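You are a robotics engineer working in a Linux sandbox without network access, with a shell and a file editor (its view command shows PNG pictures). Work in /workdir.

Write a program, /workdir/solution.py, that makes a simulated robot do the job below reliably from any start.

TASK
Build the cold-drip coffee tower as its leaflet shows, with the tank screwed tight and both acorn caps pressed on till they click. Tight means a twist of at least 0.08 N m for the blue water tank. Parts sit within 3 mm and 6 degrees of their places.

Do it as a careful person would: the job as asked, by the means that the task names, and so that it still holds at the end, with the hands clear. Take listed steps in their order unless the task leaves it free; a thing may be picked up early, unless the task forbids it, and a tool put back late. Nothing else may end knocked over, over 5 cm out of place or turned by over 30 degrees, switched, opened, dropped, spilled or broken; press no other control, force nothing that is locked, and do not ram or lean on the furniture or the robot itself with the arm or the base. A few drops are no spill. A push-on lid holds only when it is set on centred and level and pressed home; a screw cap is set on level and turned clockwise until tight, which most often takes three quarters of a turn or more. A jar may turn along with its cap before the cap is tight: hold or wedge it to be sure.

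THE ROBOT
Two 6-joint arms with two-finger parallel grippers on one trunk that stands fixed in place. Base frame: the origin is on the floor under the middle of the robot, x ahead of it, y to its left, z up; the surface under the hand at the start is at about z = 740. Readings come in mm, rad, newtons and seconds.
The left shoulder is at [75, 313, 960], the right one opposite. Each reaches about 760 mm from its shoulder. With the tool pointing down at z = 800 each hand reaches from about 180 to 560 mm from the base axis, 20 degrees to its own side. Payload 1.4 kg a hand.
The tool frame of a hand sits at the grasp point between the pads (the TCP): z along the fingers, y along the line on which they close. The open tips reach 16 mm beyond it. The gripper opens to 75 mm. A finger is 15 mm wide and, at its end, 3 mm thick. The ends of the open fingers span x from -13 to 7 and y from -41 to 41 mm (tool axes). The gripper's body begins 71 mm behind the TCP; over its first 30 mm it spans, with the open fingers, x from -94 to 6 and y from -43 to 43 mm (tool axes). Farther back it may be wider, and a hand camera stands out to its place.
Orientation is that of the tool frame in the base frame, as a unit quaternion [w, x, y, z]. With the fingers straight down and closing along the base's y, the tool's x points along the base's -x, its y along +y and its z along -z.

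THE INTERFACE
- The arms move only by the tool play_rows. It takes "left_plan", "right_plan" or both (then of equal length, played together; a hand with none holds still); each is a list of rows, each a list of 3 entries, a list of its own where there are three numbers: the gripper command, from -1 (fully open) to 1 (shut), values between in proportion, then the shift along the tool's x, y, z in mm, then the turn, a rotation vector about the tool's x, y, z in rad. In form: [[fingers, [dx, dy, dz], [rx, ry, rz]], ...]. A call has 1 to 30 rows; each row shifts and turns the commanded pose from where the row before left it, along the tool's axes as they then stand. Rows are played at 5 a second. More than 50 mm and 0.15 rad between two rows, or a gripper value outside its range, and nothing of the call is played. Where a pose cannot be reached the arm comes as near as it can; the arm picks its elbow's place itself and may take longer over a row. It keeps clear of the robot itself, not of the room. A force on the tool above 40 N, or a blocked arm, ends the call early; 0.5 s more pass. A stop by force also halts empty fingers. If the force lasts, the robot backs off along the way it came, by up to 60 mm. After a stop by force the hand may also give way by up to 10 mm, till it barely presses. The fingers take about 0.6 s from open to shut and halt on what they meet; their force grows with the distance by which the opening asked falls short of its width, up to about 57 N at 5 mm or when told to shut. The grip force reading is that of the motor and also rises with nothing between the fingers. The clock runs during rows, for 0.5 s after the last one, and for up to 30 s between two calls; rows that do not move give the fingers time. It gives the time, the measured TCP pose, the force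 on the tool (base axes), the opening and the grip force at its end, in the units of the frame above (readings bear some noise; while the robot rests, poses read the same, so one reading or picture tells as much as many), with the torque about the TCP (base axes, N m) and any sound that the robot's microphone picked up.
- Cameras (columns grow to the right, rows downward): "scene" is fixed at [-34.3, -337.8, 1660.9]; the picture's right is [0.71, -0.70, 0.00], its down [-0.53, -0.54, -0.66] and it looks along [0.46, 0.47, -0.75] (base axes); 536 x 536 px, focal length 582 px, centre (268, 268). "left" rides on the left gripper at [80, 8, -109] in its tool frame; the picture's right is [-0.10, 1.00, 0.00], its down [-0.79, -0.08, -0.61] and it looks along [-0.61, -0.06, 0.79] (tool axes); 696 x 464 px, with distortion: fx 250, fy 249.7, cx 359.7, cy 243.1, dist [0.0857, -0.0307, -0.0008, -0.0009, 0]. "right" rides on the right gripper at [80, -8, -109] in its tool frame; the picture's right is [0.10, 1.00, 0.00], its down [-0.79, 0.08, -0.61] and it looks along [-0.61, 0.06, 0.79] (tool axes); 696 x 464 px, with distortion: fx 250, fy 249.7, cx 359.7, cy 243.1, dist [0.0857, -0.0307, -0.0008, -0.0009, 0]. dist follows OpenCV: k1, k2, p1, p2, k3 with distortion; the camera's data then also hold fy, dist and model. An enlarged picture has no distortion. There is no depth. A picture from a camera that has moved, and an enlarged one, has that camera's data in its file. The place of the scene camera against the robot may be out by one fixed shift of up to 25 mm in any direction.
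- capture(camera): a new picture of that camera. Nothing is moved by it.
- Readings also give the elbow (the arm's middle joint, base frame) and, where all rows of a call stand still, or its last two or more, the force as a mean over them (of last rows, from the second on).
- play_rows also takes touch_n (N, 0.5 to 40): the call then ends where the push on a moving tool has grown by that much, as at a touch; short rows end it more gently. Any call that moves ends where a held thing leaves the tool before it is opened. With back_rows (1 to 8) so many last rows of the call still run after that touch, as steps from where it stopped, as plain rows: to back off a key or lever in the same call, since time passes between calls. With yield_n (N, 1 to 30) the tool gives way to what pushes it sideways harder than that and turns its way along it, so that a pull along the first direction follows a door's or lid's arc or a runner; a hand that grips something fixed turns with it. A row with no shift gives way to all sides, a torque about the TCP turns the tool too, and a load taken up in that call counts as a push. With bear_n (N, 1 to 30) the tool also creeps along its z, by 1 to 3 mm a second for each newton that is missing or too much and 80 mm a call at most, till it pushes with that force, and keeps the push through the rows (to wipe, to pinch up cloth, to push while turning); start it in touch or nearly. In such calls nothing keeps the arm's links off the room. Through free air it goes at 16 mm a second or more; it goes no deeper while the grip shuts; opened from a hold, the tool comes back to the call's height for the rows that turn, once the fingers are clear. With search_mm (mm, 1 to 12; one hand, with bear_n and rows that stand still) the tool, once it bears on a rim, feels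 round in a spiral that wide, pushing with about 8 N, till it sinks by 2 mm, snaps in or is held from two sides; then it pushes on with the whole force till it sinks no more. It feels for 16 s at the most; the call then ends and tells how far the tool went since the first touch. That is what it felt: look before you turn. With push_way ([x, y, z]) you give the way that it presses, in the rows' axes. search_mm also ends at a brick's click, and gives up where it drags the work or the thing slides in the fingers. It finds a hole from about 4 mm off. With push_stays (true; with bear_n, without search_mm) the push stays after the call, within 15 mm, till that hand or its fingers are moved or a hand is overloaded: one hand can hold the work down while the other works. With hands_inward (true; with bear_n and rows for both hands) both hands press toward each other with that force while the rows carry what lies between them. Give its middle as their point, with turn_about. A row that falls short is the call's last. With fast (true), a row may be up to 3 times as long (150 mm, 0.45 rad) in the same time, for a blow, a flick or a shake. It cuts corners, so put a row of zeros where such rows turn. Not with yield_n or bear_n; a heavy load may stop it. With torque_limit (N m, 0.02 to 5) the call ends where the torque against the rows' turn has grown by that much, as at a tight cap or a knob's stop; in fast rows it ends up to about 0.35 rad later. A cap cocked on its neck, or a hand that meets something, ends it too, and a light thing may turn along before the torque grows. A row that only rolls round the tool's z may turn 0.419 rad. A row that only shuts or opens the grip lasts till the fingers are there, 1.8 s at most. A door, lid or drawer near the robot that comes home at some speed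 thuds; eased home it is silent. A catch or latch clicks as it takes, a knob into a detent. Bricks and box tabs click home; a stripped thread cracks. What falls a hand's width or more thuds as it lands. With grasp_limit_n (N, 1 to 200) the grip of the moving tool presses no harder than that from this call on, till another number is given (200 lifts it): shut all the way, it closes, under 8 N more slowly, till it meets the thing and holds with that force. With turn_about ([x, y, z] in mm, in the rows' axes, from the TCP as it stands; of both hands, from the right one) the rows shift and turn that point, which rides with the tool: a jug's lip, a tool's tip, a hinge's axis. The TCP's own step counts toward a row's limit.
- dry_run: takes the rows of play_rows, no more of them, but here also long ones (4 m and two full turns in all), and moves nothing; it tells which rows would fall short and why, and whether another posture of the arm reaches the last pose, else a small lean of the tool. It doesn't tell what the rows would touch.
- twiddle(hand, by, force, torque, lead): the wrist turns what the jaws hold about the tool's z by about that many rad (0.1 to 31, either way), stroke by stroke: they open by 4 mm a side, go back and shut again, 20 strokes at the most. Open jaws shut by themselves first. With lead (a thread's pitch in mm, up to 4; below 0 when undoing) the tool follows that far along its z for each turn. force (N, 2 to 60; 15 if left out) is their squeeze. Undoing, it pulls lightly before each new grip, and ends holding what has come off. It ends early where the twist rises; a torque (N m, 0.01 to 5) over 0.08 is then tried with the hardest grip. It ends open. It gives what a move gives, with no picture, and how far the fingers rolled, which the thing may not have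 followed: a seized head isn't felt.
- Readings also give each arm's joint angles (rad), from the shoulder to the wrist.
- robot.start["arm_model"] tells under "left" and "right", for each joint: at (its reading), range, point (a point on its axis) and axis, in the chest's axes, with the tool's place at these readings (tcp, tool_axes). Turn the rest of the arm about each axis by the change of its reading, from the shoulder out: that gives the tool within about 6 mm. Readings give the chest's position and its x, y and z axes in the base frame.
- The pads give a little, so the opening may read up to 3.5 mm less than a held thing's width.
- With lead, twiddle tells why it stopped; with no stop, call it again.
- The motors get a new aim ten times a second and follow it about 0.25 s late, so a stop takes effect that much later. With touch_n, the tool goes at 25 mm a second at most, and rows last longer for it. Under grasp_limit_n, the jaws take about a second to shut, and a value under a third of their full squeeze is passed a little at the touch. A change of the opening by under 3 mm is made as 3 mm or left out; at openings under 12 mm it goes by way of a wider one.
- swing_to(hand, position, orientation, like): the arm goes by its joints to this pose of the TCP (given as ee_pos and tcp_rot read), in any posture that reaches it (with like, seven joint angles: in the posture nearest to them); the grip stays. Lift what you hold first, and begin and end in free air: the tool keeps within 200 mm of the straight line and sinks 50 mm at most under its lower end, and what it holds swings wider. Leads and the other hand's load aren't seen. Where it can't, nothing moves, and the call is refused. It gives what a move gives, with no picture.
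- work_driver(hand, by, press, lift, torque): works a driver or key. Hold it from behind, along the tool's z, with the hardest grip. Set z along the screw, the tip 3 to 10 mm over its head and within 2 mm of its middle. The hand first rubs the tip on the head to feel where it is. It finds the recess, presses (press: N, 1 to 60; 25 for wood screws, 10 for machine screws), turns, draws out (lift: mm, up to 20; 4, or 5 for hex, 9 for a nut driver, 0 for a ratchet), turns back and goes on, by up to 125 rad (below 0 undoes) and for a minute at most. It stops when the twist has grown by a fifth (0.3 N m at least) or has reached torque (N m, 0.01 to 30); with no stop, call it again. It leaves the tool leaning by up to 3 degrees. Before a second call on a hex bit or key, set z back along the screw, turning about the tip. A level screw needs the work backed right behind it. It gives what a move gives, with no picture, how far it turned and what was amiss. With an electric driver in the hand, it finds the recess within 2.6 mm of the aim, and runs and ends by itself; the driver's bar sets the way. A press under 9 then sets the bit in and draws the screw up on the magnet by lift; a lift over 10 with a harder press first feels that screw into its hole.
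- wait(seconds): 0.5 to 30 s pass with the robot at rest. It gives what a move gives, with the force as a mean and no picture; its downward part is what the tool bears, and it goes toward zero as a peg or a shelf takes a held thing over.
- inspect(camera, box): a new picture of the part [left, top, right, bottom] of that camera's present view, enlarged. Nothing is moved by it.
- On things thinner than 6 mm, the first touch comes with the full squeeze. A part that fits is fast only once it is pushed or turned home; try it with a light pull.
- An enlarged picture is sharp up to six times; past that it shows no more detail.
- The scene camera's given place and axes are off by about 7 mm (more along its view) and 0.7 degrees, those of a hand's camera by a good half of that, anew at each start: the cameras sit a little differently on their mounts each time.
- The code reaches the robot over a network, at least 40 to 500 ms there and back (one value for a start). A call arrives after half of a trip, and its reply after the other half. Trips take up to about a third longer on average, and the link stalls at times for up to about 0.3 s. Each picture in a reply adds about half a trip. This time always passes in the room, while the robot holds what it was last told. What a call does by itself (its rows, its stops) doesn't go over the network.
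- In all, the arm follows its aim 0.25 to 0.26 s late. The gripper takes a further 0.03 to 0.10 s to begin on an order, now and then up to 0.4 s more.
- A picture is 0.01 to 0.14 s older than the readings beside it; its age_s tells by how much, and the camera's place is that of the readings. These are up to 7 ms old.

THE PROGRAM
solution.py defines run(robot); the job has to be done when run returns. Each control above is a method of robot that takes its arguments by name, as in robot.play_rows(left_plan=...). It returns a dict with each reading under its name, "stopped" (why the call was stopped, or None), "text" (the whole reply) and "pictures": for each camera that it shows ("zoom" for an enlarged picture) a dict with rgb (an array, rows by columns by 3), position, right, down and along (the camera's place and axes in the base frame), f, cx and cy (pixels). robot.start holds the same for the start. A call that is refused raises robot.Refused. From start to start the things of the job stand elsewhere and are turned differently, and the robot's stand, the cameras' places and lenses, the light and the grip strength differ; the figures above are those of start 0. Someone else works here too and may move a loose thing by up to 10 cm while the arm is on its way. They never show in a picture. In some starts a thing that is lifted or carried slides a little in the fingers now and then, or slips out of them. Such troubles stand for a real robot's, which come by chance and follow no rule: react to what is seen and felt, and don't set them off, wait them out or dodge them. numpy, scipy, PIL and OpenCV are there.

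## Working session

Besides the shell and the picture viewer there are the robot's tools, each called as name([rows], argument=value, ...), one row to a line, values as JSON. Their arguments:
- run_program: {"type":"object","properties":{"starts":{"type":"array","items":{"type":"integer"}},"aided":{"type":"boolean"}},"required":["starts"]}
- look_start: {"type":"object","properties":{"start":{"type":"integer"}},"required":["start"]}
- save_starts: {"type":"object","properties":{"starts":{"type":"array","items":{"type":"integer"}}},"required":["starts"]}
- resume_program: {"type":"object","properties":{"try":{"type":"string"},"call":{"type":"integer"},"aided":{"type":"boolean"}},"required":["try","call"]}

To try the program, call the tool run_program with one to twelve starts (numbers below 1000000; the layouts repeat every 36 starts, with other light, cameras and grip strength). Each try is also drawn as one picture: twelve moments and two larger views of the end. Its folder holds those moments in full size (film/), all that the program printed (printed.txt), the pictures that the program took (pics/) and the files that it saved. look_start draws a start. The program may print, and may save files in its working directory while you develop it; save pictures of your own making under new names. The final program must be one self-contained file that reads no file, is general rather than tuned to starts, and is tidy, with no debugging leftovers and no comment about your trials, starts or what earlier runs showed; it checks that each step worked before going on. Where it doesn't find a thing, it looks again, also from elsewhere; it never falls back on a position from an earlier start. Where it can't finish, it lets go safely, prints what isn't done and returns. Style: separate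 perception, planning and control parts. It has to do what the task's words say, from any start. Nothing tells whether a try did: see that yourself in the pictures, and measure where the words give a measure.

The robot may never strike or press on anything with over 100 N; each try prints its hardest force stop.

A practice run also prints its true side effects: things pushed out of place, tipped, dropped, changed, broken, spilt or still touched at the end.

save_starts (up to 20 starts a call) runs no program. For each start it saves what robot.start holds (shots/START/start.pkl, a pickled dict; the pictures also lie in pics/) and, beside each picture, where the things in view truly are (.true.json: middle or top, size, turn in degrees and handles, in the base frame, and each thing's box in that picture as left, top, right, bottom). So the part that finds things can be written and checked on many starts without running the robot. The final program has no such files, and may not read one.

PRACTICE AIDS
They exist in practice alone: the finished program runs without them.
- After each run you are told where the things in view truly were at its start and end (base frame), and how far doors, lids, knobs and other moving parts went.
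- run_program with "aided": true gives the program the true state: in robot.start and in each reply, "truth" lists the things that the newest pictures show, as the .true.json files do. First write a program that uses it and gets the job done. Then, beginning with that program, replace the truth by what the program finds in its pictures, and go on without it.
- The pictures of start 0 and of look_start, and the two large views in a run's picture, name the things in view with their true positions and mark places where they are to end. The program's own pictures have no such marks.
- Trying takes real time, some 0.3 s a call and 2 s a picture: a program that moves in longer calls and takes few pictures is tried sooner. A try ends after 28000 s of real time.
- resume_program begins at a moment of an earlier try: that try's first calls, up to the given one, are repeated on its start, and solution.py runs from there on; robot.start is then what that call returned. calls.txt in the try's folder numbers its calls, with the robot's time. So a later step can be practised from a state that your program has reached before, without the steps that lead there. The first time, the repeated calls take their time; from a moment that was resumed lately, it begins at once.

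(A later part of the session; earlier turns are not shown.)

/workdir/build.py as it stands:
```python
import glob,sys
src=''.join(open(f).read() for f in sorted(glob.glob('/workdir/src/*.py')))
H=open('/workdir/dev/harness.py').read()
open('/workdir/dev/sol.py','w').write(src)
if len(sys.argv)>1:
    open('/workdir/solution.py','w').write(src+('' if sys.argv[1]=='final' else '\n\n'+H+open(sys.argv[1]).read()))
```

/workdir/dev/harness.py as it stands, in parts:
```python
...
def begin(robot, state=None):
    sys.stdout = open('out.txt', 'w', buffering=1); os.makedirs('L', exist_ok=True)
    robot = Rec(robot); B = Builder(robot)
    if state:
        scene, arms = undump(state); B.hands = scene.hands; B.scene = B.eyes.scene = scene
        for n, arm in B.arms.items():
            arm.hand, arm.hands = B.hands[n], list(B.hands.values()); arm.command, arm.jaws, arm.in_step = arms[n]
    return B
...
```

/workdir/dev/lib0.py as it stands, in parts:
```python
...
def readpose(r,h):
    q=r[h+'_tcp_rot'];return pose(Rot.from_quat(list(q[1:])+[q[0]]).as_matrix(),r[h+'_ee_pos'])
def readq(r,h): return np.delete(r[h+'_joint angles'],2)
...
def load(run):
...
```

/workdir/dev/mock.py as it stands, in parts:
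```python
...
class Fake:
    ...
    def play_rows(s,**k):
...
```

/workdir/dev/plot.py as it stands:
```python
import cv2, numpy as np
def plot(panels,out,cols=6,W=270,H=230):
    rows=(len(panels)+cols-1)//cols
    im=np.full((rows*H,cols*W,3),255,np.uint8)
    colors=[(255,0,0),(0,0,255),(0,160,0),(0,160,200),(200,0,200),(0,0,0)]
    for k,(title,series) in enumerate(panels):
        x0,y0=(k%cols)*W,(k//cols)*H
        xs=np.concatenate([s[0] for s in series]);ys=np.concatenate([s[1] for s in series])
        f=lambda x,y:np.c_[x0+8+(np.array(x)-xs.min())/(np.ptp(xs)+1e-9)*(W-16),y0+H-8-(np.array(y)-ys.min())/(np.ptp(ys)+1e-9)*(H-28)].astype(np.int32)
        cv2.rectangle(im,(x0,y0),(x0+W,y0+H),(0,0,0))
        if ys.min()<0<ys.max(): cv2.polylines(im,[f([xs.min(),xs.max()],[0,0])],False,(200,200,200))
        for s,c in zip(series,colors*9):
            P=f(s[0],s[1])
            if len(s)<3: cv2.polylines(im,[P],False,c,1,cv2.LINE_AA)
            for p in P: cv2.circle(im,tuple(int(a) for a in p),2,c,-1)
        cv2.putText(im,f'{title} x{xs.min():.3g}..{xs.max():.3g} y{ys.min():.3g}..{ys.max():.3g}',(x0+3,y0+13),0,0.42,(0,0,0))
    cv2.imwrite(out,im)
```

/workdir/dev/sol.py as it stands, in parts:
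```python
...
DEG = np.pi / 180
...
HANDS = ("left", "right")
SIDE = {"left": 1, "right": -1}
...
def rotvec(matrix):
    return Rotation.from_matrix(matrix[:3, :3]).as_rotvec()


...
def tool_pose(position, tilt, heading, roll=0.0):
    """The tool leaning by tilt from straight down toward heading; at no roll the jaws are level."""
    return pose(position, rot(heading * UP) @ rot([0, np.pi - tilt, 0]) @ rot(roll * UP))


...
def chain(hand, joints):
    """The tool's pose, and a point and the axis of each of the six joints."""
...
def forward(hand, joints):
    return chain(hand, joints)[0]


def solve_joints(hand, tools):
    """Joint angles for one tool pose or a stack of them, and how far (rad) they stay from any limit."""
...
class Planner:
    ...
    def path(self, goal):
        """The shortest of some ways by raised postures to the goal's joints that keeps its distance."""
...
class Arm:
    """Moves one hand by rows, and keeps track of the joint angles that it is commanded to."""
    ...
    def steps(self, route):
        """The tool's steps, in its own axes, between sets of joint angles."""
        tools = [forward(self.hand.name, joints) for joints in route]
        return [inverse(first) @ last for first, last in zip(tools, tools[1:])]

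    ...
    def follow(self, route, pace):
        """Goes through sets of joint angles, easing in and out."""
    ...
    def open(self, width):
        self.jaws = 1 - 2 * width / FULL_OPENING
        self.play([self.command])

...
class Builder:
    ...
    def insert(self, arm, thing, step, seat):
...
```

View /workdir/tmp/m.png

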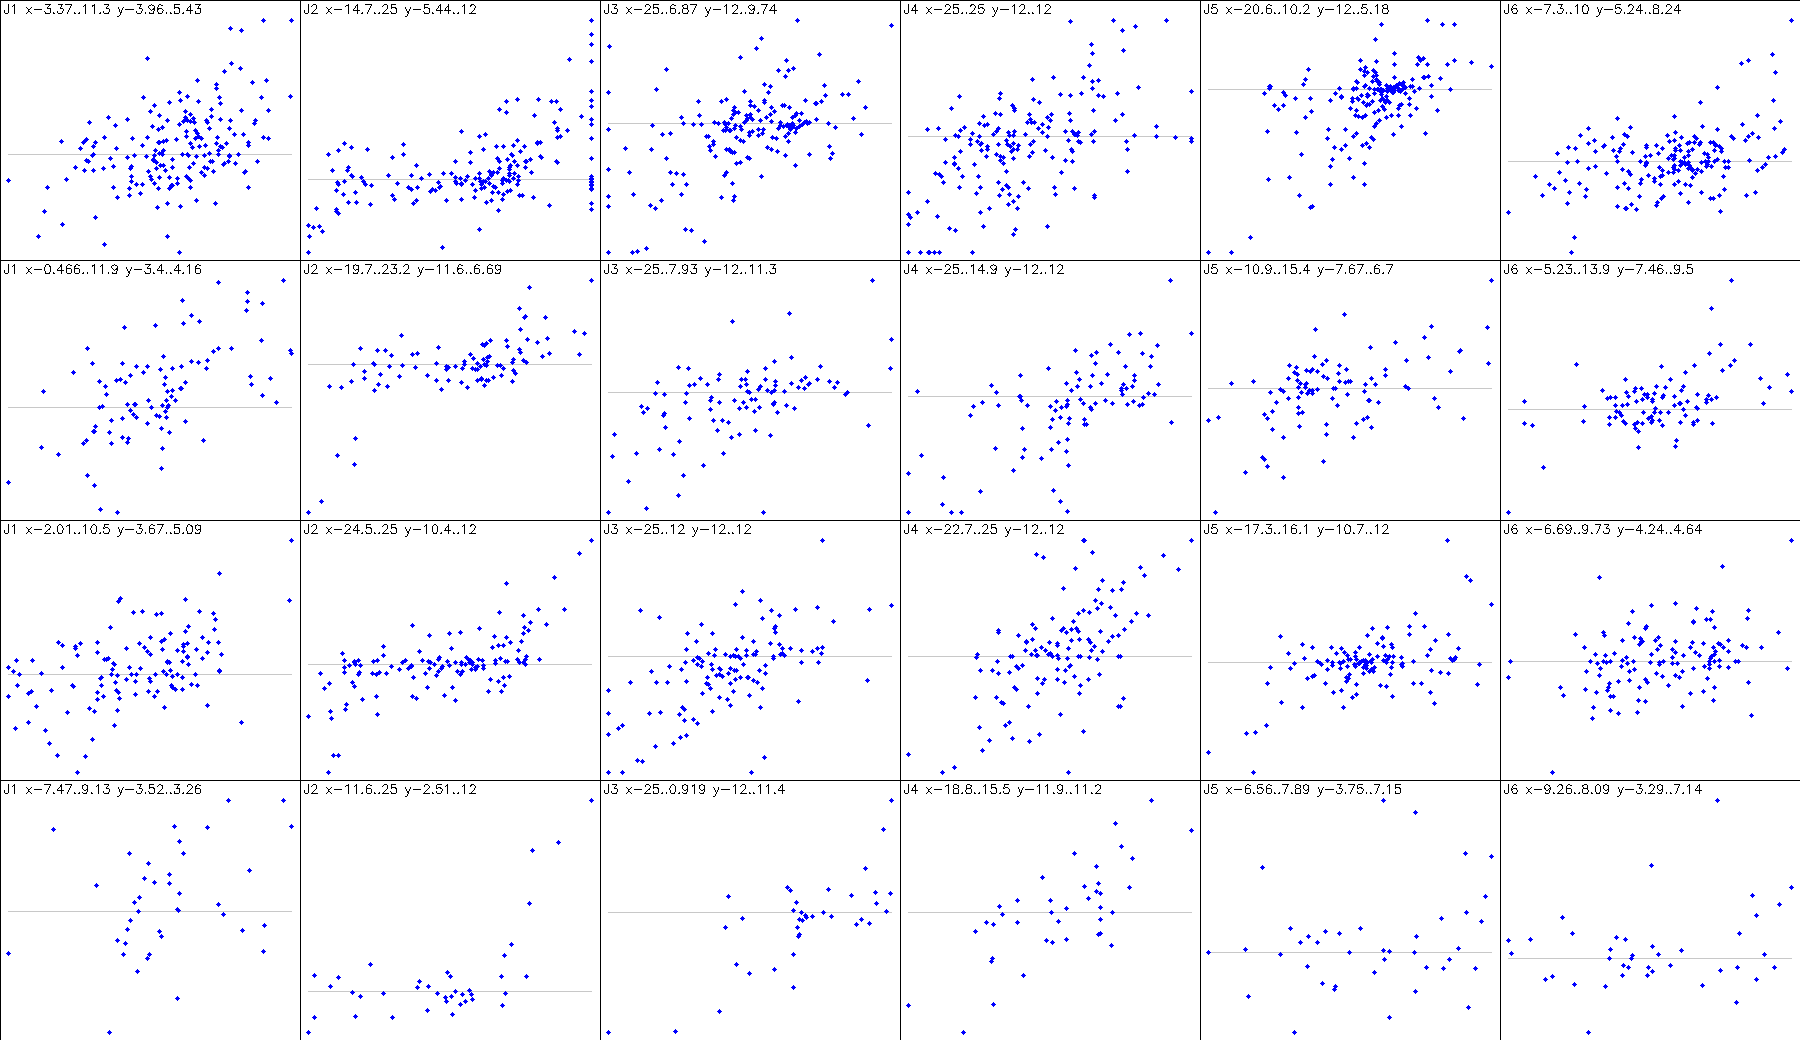

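```bash
cd /workdir && cat > tmp/t2.py <<'E'
import sys; sys.path.insert(0,'/workdir/dev')
from data import *
np.set_printoptions(precision=1,suppress=True,linewidth=250)
R=pickle.load(open('tmp/moves.pkl','rb'));L=lib0.load('runs/012_start8')
S=[r for r in R if r['run']=='012_start8' and 636<=r['n']<=656]
q=S[0]['q1'];p=forward('left',q)[:3,3]
for r in S:
    e=L[r['n']]['r']
    print(r['n'],len(r['C'])-1,'cmd',(r['C'][-1]-q)*1e3,'q',(r['q1']-q)*1e3,'jr',(lib0.readq(e,'left')-q)*1e3,'p',np.array(e['left_ee_pos'])-p, e['right_ee_pos'])
print({k:v for k,v in L[654]['r']['pictures']['zoom'].items()})
print(L[654]['r'].keys())
E
python3 tmp/t2.py
```

```text
636 1 cmd [  5.4   7.3  -7.7 -13.9  -3.4   0.9] q [0. 0. 0. 0. 0. 0.] jr [-1.8 -0.4  1.8 -2.1 -1.1  0. ] p [ 0.  0. -0.] [310.4, -2.6, 1044.2]
639 4 cmd [  5.7 -46.1  73.6 -48.5   5.3  15. ] q [ -1.8 -38.9  82.1 -41.2   1.    8.2] jr [ -1.8 -37.4  78.8 -39.1   1.9   8. ] p [-7.3  2.3 -6.3] [310.4, -2.6, 1044.2]
640 1 cmd [  6.9 -48.5  71.2 -57.1   0.8  16.4] q [ -0.1 -36.2  75.3 -37.1   1.3   7.9] jr [  0.2 -37.4  78.8 -40.1   1.9   8. ] p [-7.   1.5 -5.6] [310.4, -2.6, 1044.2]
641 1 cmd [  7.7 -50.1  69.5 -65.   -2.1  17.5] q [  0.2 -39.8  80.3 -49.5  -2.7   8.6] jr [  0.2 -39.4  78.8 -49.1  -3.1   8. ] p [-5.4  0.3 -4.9] [310.4, -2.6, 1044.2]
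642 1 cmd [  7.9 -51.6  68.3 -66.9  -2.6  17.7] q [  0.5 -37.8  75.5 -46.6  -2.5   8.9] jr [  0.2 -39.4  76.8 -49.1  -3.1   8. ] p [-5.1  0.1 -4.4] [310.4, -2.6, 1044.2]
643 1 cmd [  7.9 -52.6  67.6 -68.2  -2.9  17.8] q [  0.9 -41.3  75.8 -53.4   0.2  12.4] jr [  0.2 -42.4  76.8 -56.1  -1.1  14. ] p [-3.7 -0.1 -2.6] [310.4, -2.6, 1044.2]
644 1 cmd [  8.1 -51.8  68.4 -65.5  -3.7  17.9] q [  0.6 -43.8  79.5 -55.   -1.8  12.6] jr [  2.2 -42.4  76.8 -54.1  -1.1  14. ] p [-4.2 -0.2 -2.6] [310.4, -2.6, 1044.2]
645 1 cmd [  8.1 -50.7  69.2 -64.1  -3.8  17.9] q [  0.6 -44.   80.5 -55.8  -1.8  12.6] jr [  0.2 -42.4  76.8 -54.1  -1.1  14. ] p [-4.2 -0.2 -2.8] [310.4, -2.6, 1044.2]
646 1 cmd [  8.1 -50.   69.8 -62.5  -3.8  17.9] q [  0.8 -45.8  82.1 -57.5  -1.4  12.6] jr [  0.2 -44.4  80.8 -58.1  -1.1  14. ] p [-4.2 -0.2 -2.4] [310.4, -2.6, 1044.2]
647 1 cmd [  8.1 -48.7  70.7 -61.   -4.   17.9] q [ -1.2 -44.2  79.6 -55.2  -4.1  13.3] jr [  0.2 -44.4  80.8 -56.1  -3.1  12. ] p [-4.1  0.2 -2.5] [310.4, -2.6, 1044.2]
648 1 cmd [  8.3 -47.6  71.5 -59.5  -4.8  18. ] q [ -1.5 -43.8  79.2 -55.   -4.2  13. ] jr [  0.2 -44.4  80.8 -56.1  -3.1  12. ] p [-4.   0.3 -2.5] [310.4, -2.6, 1044.2]
649 1 cmd [  8.6 -46.5  72.4 -57.9  -5.8  18.3] q [  0.2 -45.3  82.7 -51.2  -4.9  13. ] jr [  0.2 -44.4  80.8 -49.1  -5.1  14. ] p [-5.8 -0.2 -3.2] [310.4, -2.6, 1044.2]
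650 1 cmd [  8.3 -45.5  72.6 -61.1  -4.7  18.1] q [ -0.1 -45.   82.2 -51.1  -5.1  12.7] jr [  0.2 -44.4  80.8 -49.1  -5.1  14. ] p [-5.7 -0.1 -3.2] [310.4, -2.6, 1044.2]
651 1 cmd [  8.  -44.6  72.9 -64.1  -3.9  18. ] q [ -0.2 -43.9  79.  -57.1  -6.1  10.6] jr [  0.2 -44.4  80.8 -60.1  -5.1  12. ] p [-3.7 -0.6 -2.3] [310.4, -2.6, 1044.2]
652 1 cmd [  7.8 -43.4  73.9 -61.   -2.9  17.6] q [  0.3 -45.5  83.5 -55.7  -4.3  12.8] jr [  0.2 -44.4  80.8 -54.1  -3.1  12. ] p [-4.9 -0.3 -3.1] [310.4, -2.6, 1044.2]
653 16 cmd [   5.6  -39.8  254.5 -213.1    6.6    9.5] q [   0.6  -81.9  215.1 -247.1   -1.4   10.8] jr [   0.2  -82.4  214.8 -248.1   -1.1   12. ] p [ 11.3  -3.6 -16. ] [310.4, -2.6, 1044.2]
656 8 cmd [  7.8   6.    8.3 -29.    7.5   8.1] q [  1.4 -11.6  34.5 -32.8   3.9   8.3] jr [  2.2 -12.4  36.8 -35.1   3.9   8. ] p [ 0.7 -0.5 -3.7] [310.4, -2.6, 1044.2]
{'position': array([ 384.2,  221. , 1046.5]), 'right': array([0.2, 1. , 0. ]), 'down': array([ 0.4, -0.1,  0.9]), 'along': array([ 0.9, -0.1, -0.4]), 'f': 573.8, 'cx': 342.5, 'cy': 361.3, 'age_s': 0.024, 'file': 'runs/012_start8/pics/706_zoom.png'}
dict_keys(['stopped', 'text', '2.30 times; it has an f, cx and cy of its own', 'truth', 'pictures'])
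```

```bash
cd /workdir && cat > dev/e1.py <<'E'
def run(robot):
    B = begin(robot)
    A = B.arms
    for n, a in A.items():
        a.jaws = 0.0
        a.follow([solve_joints(n, tool_pose((480, 200 * SIDE[n], 960), 25 * DEG, -10 * DEG * SIDE[n]))[0]], Arm.BRISK)
    R = A['left'].robot
    def both(dl, dr, tag):
        kw = {}
        for n, d in (('left', dl), ('right', dr)):
            a = A[n]; route = [a.command + x for x in np.vstack([np.zeros(6), d])]
            kw[n + '_plan'] = [[0.0, s[:3, 3].tolist(), rotvec(s).tolist()] for s in a.steps(route)]; a.command = route[-1]
        R.tag = dict(what=tag, cmd={n: a.command for n, a in A.items()}); R.play_rows(**kw)
    E = np.eye(6) / 1000
    for jl, jr, sl, sr in ((3, 2, 1.2, 1.2), (4, 0, 1.0, 1.0), (1, 5, 2.0, 1.0)):
        for s in [1] * 18 + [-1] * 26 + [1] * 12:
            both([E[jl] * s * sl], [E[jr] * s * sr], ('ramp', jl, jr))
    # swings that end on a given command
    rng = np.random.default_rng(0)
    for jl, jr in ((3, 2), (4, 0)):
        for prof in ([20, 0], [24, 16, 8, 0]):
            for k in range(12):
                d = rng.uniform(-2, 2)
                both([E[jl] * (p + d) for p in prof], [E[jr] * (p + d) for p in prof], ('swing%d' % len(prof), jl, jr))
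E
python3 build.py dev/e1.py
```

```text
(no output)
```

run_program(starts=[8,9,2])

```text
start 8: the program ran to its end; ended at 230 s after 218 calls; force stops 0; side effects: none; picture: runs/013_start8/film.png
truly, at the start (base frame, mm): tower base middle [494.0, 203.0, 753.0], turned -108.0 degrees; cork pad middle [337.0, 610.0, 756.0], turned -89.0 degrees; small carafe middle [329.0, 480.0, 770.0], turned -82.0 degrees; carafe funnel middle [446.0, 365.0, 750.0], turned -111.0 degrees; two-pin post middle [601.0, 19.0, 809.0], turned -92.0 degrees; two-pin post middle [599.0, -41.0, 809.0], turned -92.0 degrees; round-hole shelf middle [489.0, 508.0, 757.0], turned -100.0 degrees; brass collar middle [365.0, 328.0, 747.0], turned -75.0 degrees; amber brew cup middle [355.0, 217.0, 770.0], turned -85.0 degrees; stemmed filter middle [358.0, 129.0, 765.0], turned -75.0 degrees; drip dish middle [356.0, 57.0, 747.0], turned -118.0 degrees; socket post middle [597.0, -101.0, 798.0], turned -92.0 degrees; socket post middle [594.0, -161.0, 798.0], turned -92.0 degrees; square-hole shelf middle [580.0, 492.0, 757.0], turned -100.0 degrees; drip valve middle [505.0, 52.0, 772.0], turned -111.0 degrees; tank lid middle [425.0, -206.0, 752.0], turned -122.0 degrees
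truly, at the end (base frame, mm): tower base middle [494.0, 203.0, 753.0], turned -108.0 degrees; cork pad middle [337.0, 610.0, 756.0], turned -89.0 degrees; small carafe middle [329.0, 480.0, 770.0], turned -82.0 degrees; carafe funnel middle [446.0, 365.0, 750.0], turned -111.0 degrees; two-pin post middle [601.0, 19.0, 809.0], turned -92.0 degrees; two-pin post middle [599.0, -41.0, 809.0], turned -92.0 degrees; round-hole shelf middle [489.0, 508.0, 757.0], turned -100.0 degrees; brass collar middle [365.0, 328.0, 747.0], turned -75.0 degrees; amber brew cup middle [355.0, 217.0, 770.0], turned -85.0 degrees; stemmed filter middle [358.0, 129.0, 765.0], turned -75.0 degrees; drip dish middle [356.0, 57.0, 747.0], turned -118.0 degrees; socket post middle [597.0, -101.0, 798.0], turned -92.0 degrees; socket post middle [594.0, -161.0, 798.0], turned -92.0 degrees; square-hole shelf middle [580.0, 492.0, 757.0], turned -100.0 degrees; drip valve middle [505.0, 52.0, 772.0], turned -111.0 degrees; tank lid middle [425.0, -206.0, 752.0], turned -122.0 degrees

start 9: the program ran to its end; ended at 194 s after 218 calls; force stops 0; side effects: none; picture: runs/013_start9/film.png
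truly, at the start (base frame, mm): tower base middle [489.0, 217.0, 753.0], turned -82.0 degrees; cork pad middle [384.0, 612.0, 756.0], turned -79.0 degrees; small carafe middle [400.0, 477.0, 770.0], turned -79.0 degrees; carafe funnel middle [483.0, 356.0, 750.0], turned -90.0 degrees; two-pin post middle [642.0, 77.0, 809.0], turned -93.0 degrees; two-pin post middle [639.0, 17.0, 809.0], turned -93.0 degrees; round-hole shelf middle [508.0, 489.0, 757.0], turned -102.0 degrees; brass collar middle [358.0, 303.0, 747.0], turned -87.0 degrees; amber brew cup middle [362.0, 217.0, 770.0], turned -83.0 degrees; stemmed filter middle [351.0, 151.0, 765.0], turned -80.0 degrees; drip dish middle [413.0, 49.0, 747.0], turned -119.0 degrees; socket post middle [636.0, -43.0, 798.0], turned -93.0 degrees; socket post middle [633.0, -103.0, 798.0], turned -93.0 degrees; square-hole shelf middle [599.0, 470.0, 757.0], turned -102.0 degrees; tank lid middle [512.0, -198.0, 752.0], turned -110.0 degrees; acorn cap middle [506.0, -101.0, 750.0], turned -85.0 degrees
truly, at the end (base frame, mm): tower base middle [489.0, 217.0, 753.0], turned -82.0 degrees; cork pad middle [384.0, 612.0, 756.0], turned -79.0 degrees; small carafe middle [400.0, 477.0, 770.0], turned -79.0 degrees; carafe funnel middle [483.0, 356.0, 750.0], turned -90.0 degrees; two-pin post middle [642.0, 77.0, 809.0], turned -93.0 degrees; two-pin post middle [639.0, 17.0, 809.0], turned -93.0 degrees; round-hole shelf middle [508.0, 489.0, 757.0], turned -102.0 degrees; brass collar middle [358.0, 303.0, 747.0], turned -87.0 degrees; amber brew cup middle [362.0, 217.0, 770.0], turned -83.0 degrees; stemmed filter middle [351.0, 151.0, 765.0], turned -80.0 degrees; drip dish middle [413.0, 49.0, 747.0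], turned -119.0 degrees; socket post middle [636.0, -43.0, 798.0], turned -93.0 degrees; socket post middle [633.0, -103.0, 798.0], turned -93.0 degrees; square-hole shelf middle [599.0, 470.0, 757.0], turned -102.0 degrees; drip valve middle [493.0, 63.0, 772.0], turned -89.0 degrees; tank lid middle [512.0, -198.0, 752.0], turned -110.0 degrees

start 2: the program ran to its end; ended at 191 s after 218 calls; force stops 0; side effects: none; picture: runs/013_start2/film.png
truly, at the start (base frame, mm): tower base middle [538.0, 176.0, 753.0], turned -119.0 degrees; cork pad middle [409.0, 579.0, 756.0], turned -118.0 degrees; small carafe middle [396.0, 490.0, 770.0], turned -115.0 degrees; carafe funnel middle [356.0, 390.0, 750.0], turned -74.0 degrees; two-pin post middle [646.0, 20.0, 809.0], turned -93.0 degrees; two-pin post middle [642.0, -40.0, 809.0], turned -93.0 degrees; round-hole shelf middle [500.0, 432.0, 757.0], turned -84.0 degrees; brass collar middle [365.0, 308.0, 747.0], turned -86.0 degrees; amber brew cup middle [378.0, 223.0, 770.0], turned -78.0 degrees; stemmed filter middle [381.0, 151.0, 765.0], turned -115.0 degrees; drip dish middle [391.0, 43.0, 747.0], turned -66.0 degrees; socket post middle [639.0, -100.0, 798.0], turned -93.0 degrees; socket post middle [636.0, -160.0, 798.0], turned -93.0 degrees; square-hole shelf middle [593.0, 442.0, 757.0], turned -84.0 degrees; drip valve middle [494.0, 2.0, 772.0], turned -85.0 degrees; tank lid middle [335.0, -105.0, 752.0], turned -118.0 degrees
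truly, at the end (base frame, mm): tower base middle [538.0, 176.0, 753.0], turned -119.0 degrees; cork pad middle [409.0, 579.0, 756.0], turned -118.0 degrees; small carafe middle [396.0, 490.0, 770.0], turned -115.0 degrees; carafe funnel middle [356.0, 390.0, 750.0], turned -74.0 degrees; two-pin post middle [646.0, 20.0, 809.0], turned -93.0 degrees; two-pin post middle [642.0, -40.0, 809.0], turned -93.0 degrees; round-hole shelf middle [500.0, 432.0, 757.0], turned -84.0 degrees; brass collar middle [365.0, 308.0, 747.0], turned -86.0 degrees; amber brew cup middle [378.0, 223.0, 770.0], turned -78.0 degrees; stemmed filter middle [381.0, 151.0, 765.0], turned -115.0 degrees; drip dish middle [391.0, 43.0, 747.0], turned -66.0 degrees; socket post middle [639.0, -100.0, 798.0], turned -93.0 degrees; socket post middle [636.0, -160.0, 798.0], turned -93.0 degrees; square-hole shelf middle [593.0, 442.0, 757.0], turned -84.0 degrees; drip valve middle [494.0, 2.0, 772.0], turned -85.0 degrees; tank lid middle [335.0, -105.0, 752.0], turned -118.0 degrees
```

```bash
cd /workdir && cat > tmp/t2.py <<'E'
import sys; sys.path.insert(0,'/workdir/dev')
from data import *
from plot import plot
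def fused(r,h):
    T=lib0.readpose(r,h);q=solve_joints(h,T)[0];_,P,A=chain(h,q)
    J=np.vstack([np.cross(A,T[:3,3]-P).T/0.07,A.T/0.0015,np.eye(6)/0.0007])
    return q+np.linalg.lstsq(J,np.r_[np.zeros(6),(lib0.readq(r,h)-q)/0.0007],rcond=None)[0]
if __name__=='__main__':
  P=[];P2=[]
  for s in (8,9,2):
    L=[e for e in lib0.load(f'runs/013_start{s}') if e['tag'] and 'what' in e['tag']]
    for j in range(6):
        for k,h in enumerate(HANDS):
            S=[e for e in L if e['tag']['what'][0]=='ramp' and e['tag']['what'][1+k]==j]
            if S:
                c=np.array([e['tag']['cmd'][h][j] for e in S])*1e3;q=np.array([fused(e['r'],h)[j] for e in S])*1e3
                P.append((f'J{j+1}',[(c-c[0],q-c[0])]))
            for w in ('swing2','swing4'):
                S=[e for e in L if e['tag']['what'][0]==w and e['tag']['what'][1+k]==j]
                if S:
                    lag=np.array([e['tag']['cmd'][h]-fused(e['r'],h) for e in S])*1e3
                    print(s,'J',j+1,w,'lag %.1f sd'%lag[:,j].mean(),lag.std(0).round(1))
  plot(P,'tmp/m.png',6,300,300)
E
python3 tmp/t2.py
```

```text
8 J 1 swing2 lag -0.8 sd [1.4 0.2 1.4 1.1 1.5 1.3]
8 J 1 swing4 lag -3.2 sd [1.2 0.4 1.6 2.8 1.4 1.7]
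8 J 3 swing2 lag -8.5 sd [0.9 0.9 2.7 2.5 0.8 3. ]
8 J 3 swing4 lag -11.7 sd [1.2 0.8 5.6 1.9 1.5 1.9]
8 J 4 swing2 lag -10.0 sd [1.  1.9 2.5 2.3 1.3 0.6]
8 J 4 swing4 lag -9.6 sd [0.8 0.5 3.5 3.7 1.  0.4]
8 J 5 swing2 lag -1.6 sd [0.8 0.3 0.7 2.2 0.9 0.9]
8 J 5 swing4 lag -0.4 sd [1.1 0.5 2.2 1.6 3.  1.3]
9 J 1 swing2 lag -0.8 sd [1.1 0.3 1.5 1.5 2.2 0.5]
9 J 1 swing4 lag -2.3 sd [1.1 0.3 2.3 2.  2.2 1.6]
9 J 3 swing2 lag -5.7 sd [1.1 0.6 2.  2.  2.2 1.7]
9 J 3 swing4 lag -14.7 sd [1.1 1.5 3.6 1.9 1.4 0.8]
9 J 4 swing2 lag -10.3 sd [0.4 1.2 0.8 2.4 1.  0.8]
9 J 4 swing4 lag -9.3 sd [1.2 0.5 2.6 3.5 1.1 0.5]
9 J 5 swing2 lag -0.5 sd [1.3 0.4 0.9 1.5 2.4 1.3]
9 J 5 swing4 lag 0.6 sd [1.3 0.6 2.5 2.6 2.6 1.5]
2 J 1 swing2 lag 0.7 sd [1.6 0.4 3.2 3.1 1.1 1.7]
2 J 1 swing4 lag -2.2 sd [1.8 0.3 1.3 1.4 0.2 1.8]
2 J 3 swing2 lag -9.3 sd [1.1 0.7 6.8 2.2 0.6 1.2]
2 J 3 swing4 lag -13.6 sd [1.  1.6 4.1 1.9 0.6 0.6]
2 J 4 swing2 lag -9.7 sd [1.3 3.5 5.1 3.2 1.3 0.1]
2 J 4 swing4 lag -8.2 sd [1.2 1.  3.  4.  1.3 2.7]
2 J 5 swing2 lag 0.2 sd [1.2 0.4 2.3 1.2 1.9 0.9]
2 J 5 swing4 lag -0.9 sd [1.7 0.7 2.8 2.9 3.9 1.2]
```

View /workdir/tmp/m.png

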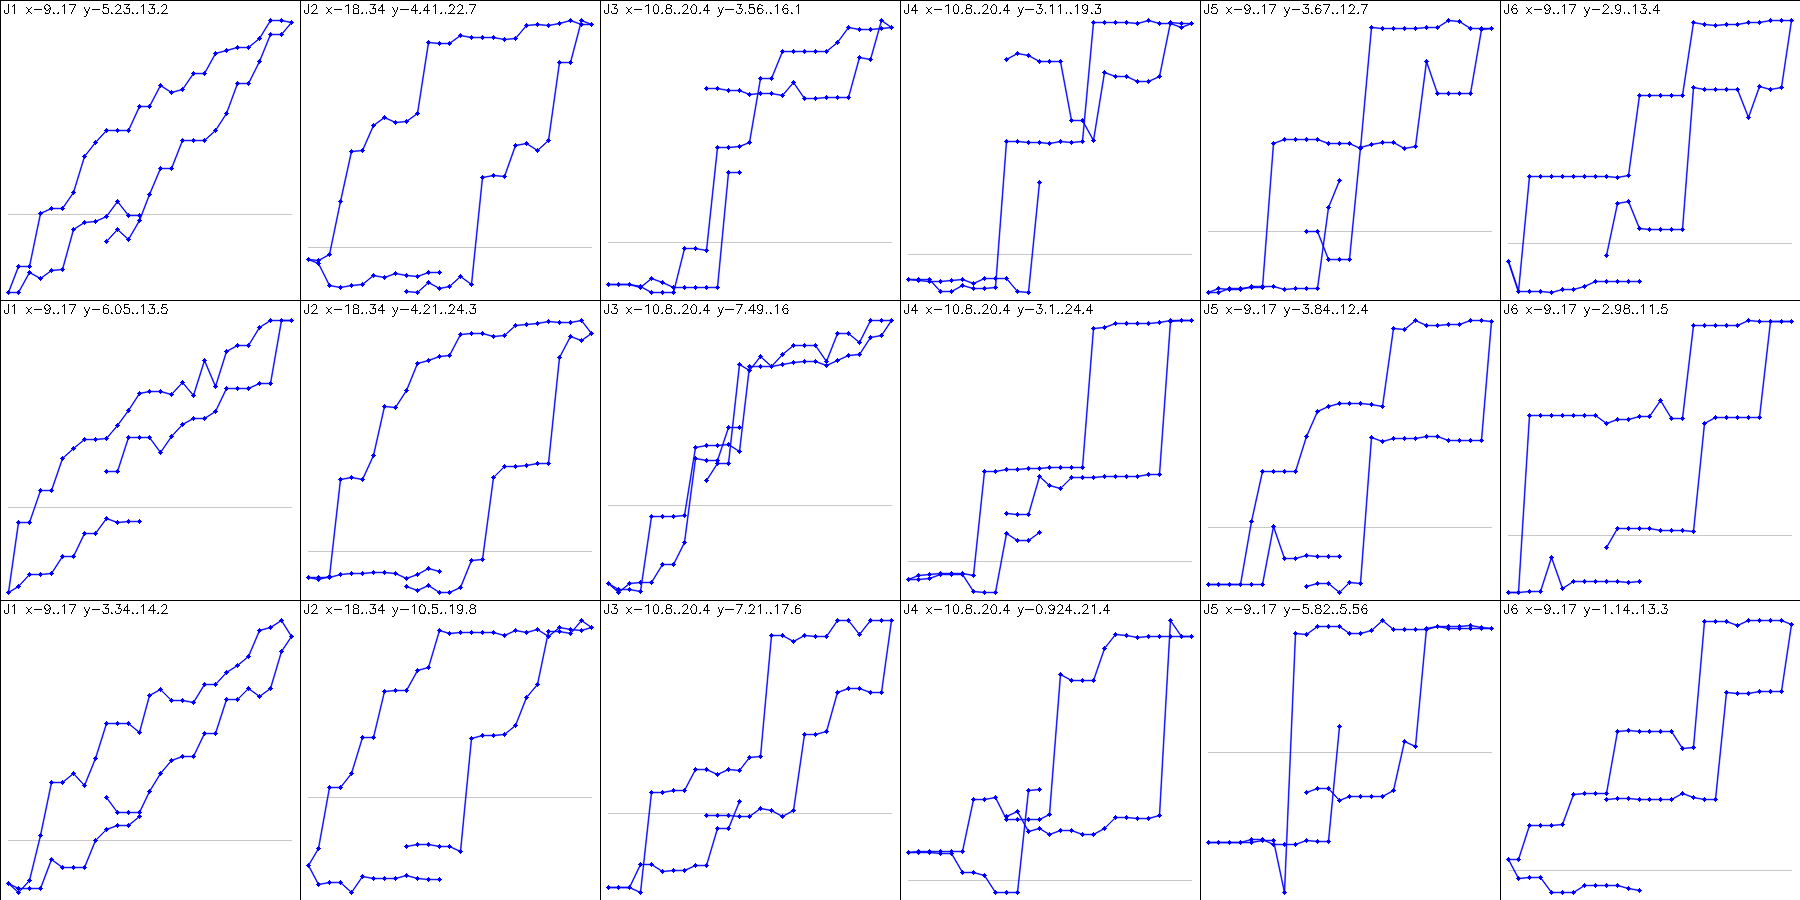

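```bash
cd /workdir && cat > tmp/t.py <<'E'
import sys; sys.path.insert(0,'/workdir/dev');sys.path.insert(0,'/workdir/tmp')
from data import *
from plot import plot
from t2 import fused
P=[]
for run in ['012_start8','012_start9','012_start2']:
    L=lib0.load('runs/'+run)
    Q=np.array([fused(e['r'],'left') for e in L if e['name']=='play_rows' and 'left_plan' in e['kw'] and len(e['kw']['left_plan'])>3])
    if run[-1]=='8':
        R=np.array([lib0.readq(e['r'],'left') for e in L if e['name']=='play_rows' and 'left_plan' in e['kw'] and len(e['kw']['left_plan'])>3]);print('odd share',(np.rint(R*1000)%2).mean(0))
    f=np.arange(20,2500,0.25)
    for j in range(6):
        S=np.abs(np.exp(1j*Q[:,j,None]*f).mean(0));k=S.argmax()
        print(run,j+1,len(Q),'best f %.1f amp %.2f'%(f[k],S[k]))
        P.append((f'J{j+1}',[(f[::40],S.reshape(-1,40).max(1))]))
plot(P,'tmp/m.png',6,300,200)
E
python3 tmp/t.py
```

```text
odd share [0.488 0.409 0.555 0.512 0.47  0.409]
012_start8 1 164 best f 102.2 amp 0.52
012_start8 2 164 best f 54.0 amp 0.26
012_start8 3 164 best f 2454.8 amp 0.20
012_start8 4 164 best f 590.2 amp 0.23
012_start8 5 164 best f 20.0 amp 0.53
012_start8 6 164 best f 21.0 amp 0.40
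012_start9 1 83 best f 107.2 amp 0.50
012_start9 2 83 best f 1377.5 amp 0.25
012_start9 3 83 best f 1001.5 amp 0.31
012_start9 4 83 best f 921.2 amp 0.32
012_start9 5 83 best f 20.0 amp 0.54
012_start9 6 83 best f 50.5 amp 0.47
012_start2 1 139 best f 94.8 amp 0.55
012_start2 2 139 best f 47.8 amp 0.26
012_start2 3 139 best f 176.0 amp 0.25
012_start2 4 139 best f 1524.8 amp 0.23
012_start2 5 139 best f 26.8 amp 0.58
012_start2 6 139 best f 66.8 amp 0.53
```

```bash
cd /workdir && cat > tmp/t.py <<'E'
import sys; sys.path.insert(0,'/workdir/dev');sys.path.insert(0,'/workdir/tmp')
from data import *
from plot import plot
from t2 import fused
P=[]
for s in (8,9,2):
    L=[e for e in lib0.load(f'runs/013_start{s}') if e['tag'] and 'what' in e['tag']]
    for j in range(6):
        for k,h in enumerate(HANDS):
            S=[e for e in L if e['tag']['what'][0]=='ramp' and e['tag']['what'][1+k]==j]
            if S:
                q=np.array([fused(e['r'],h) for e in S])*1e3;q-=q[0]
                P.append((f'J{j+1}',[(np.arange(len(q)),q[:,i]*(0.3 if i==j else 1)-8*i) for i in range(6)]))
plot(P,'tmp/m.png',6,310,380)
E
python3 tmp/t.py
```

```text
(no output)
```

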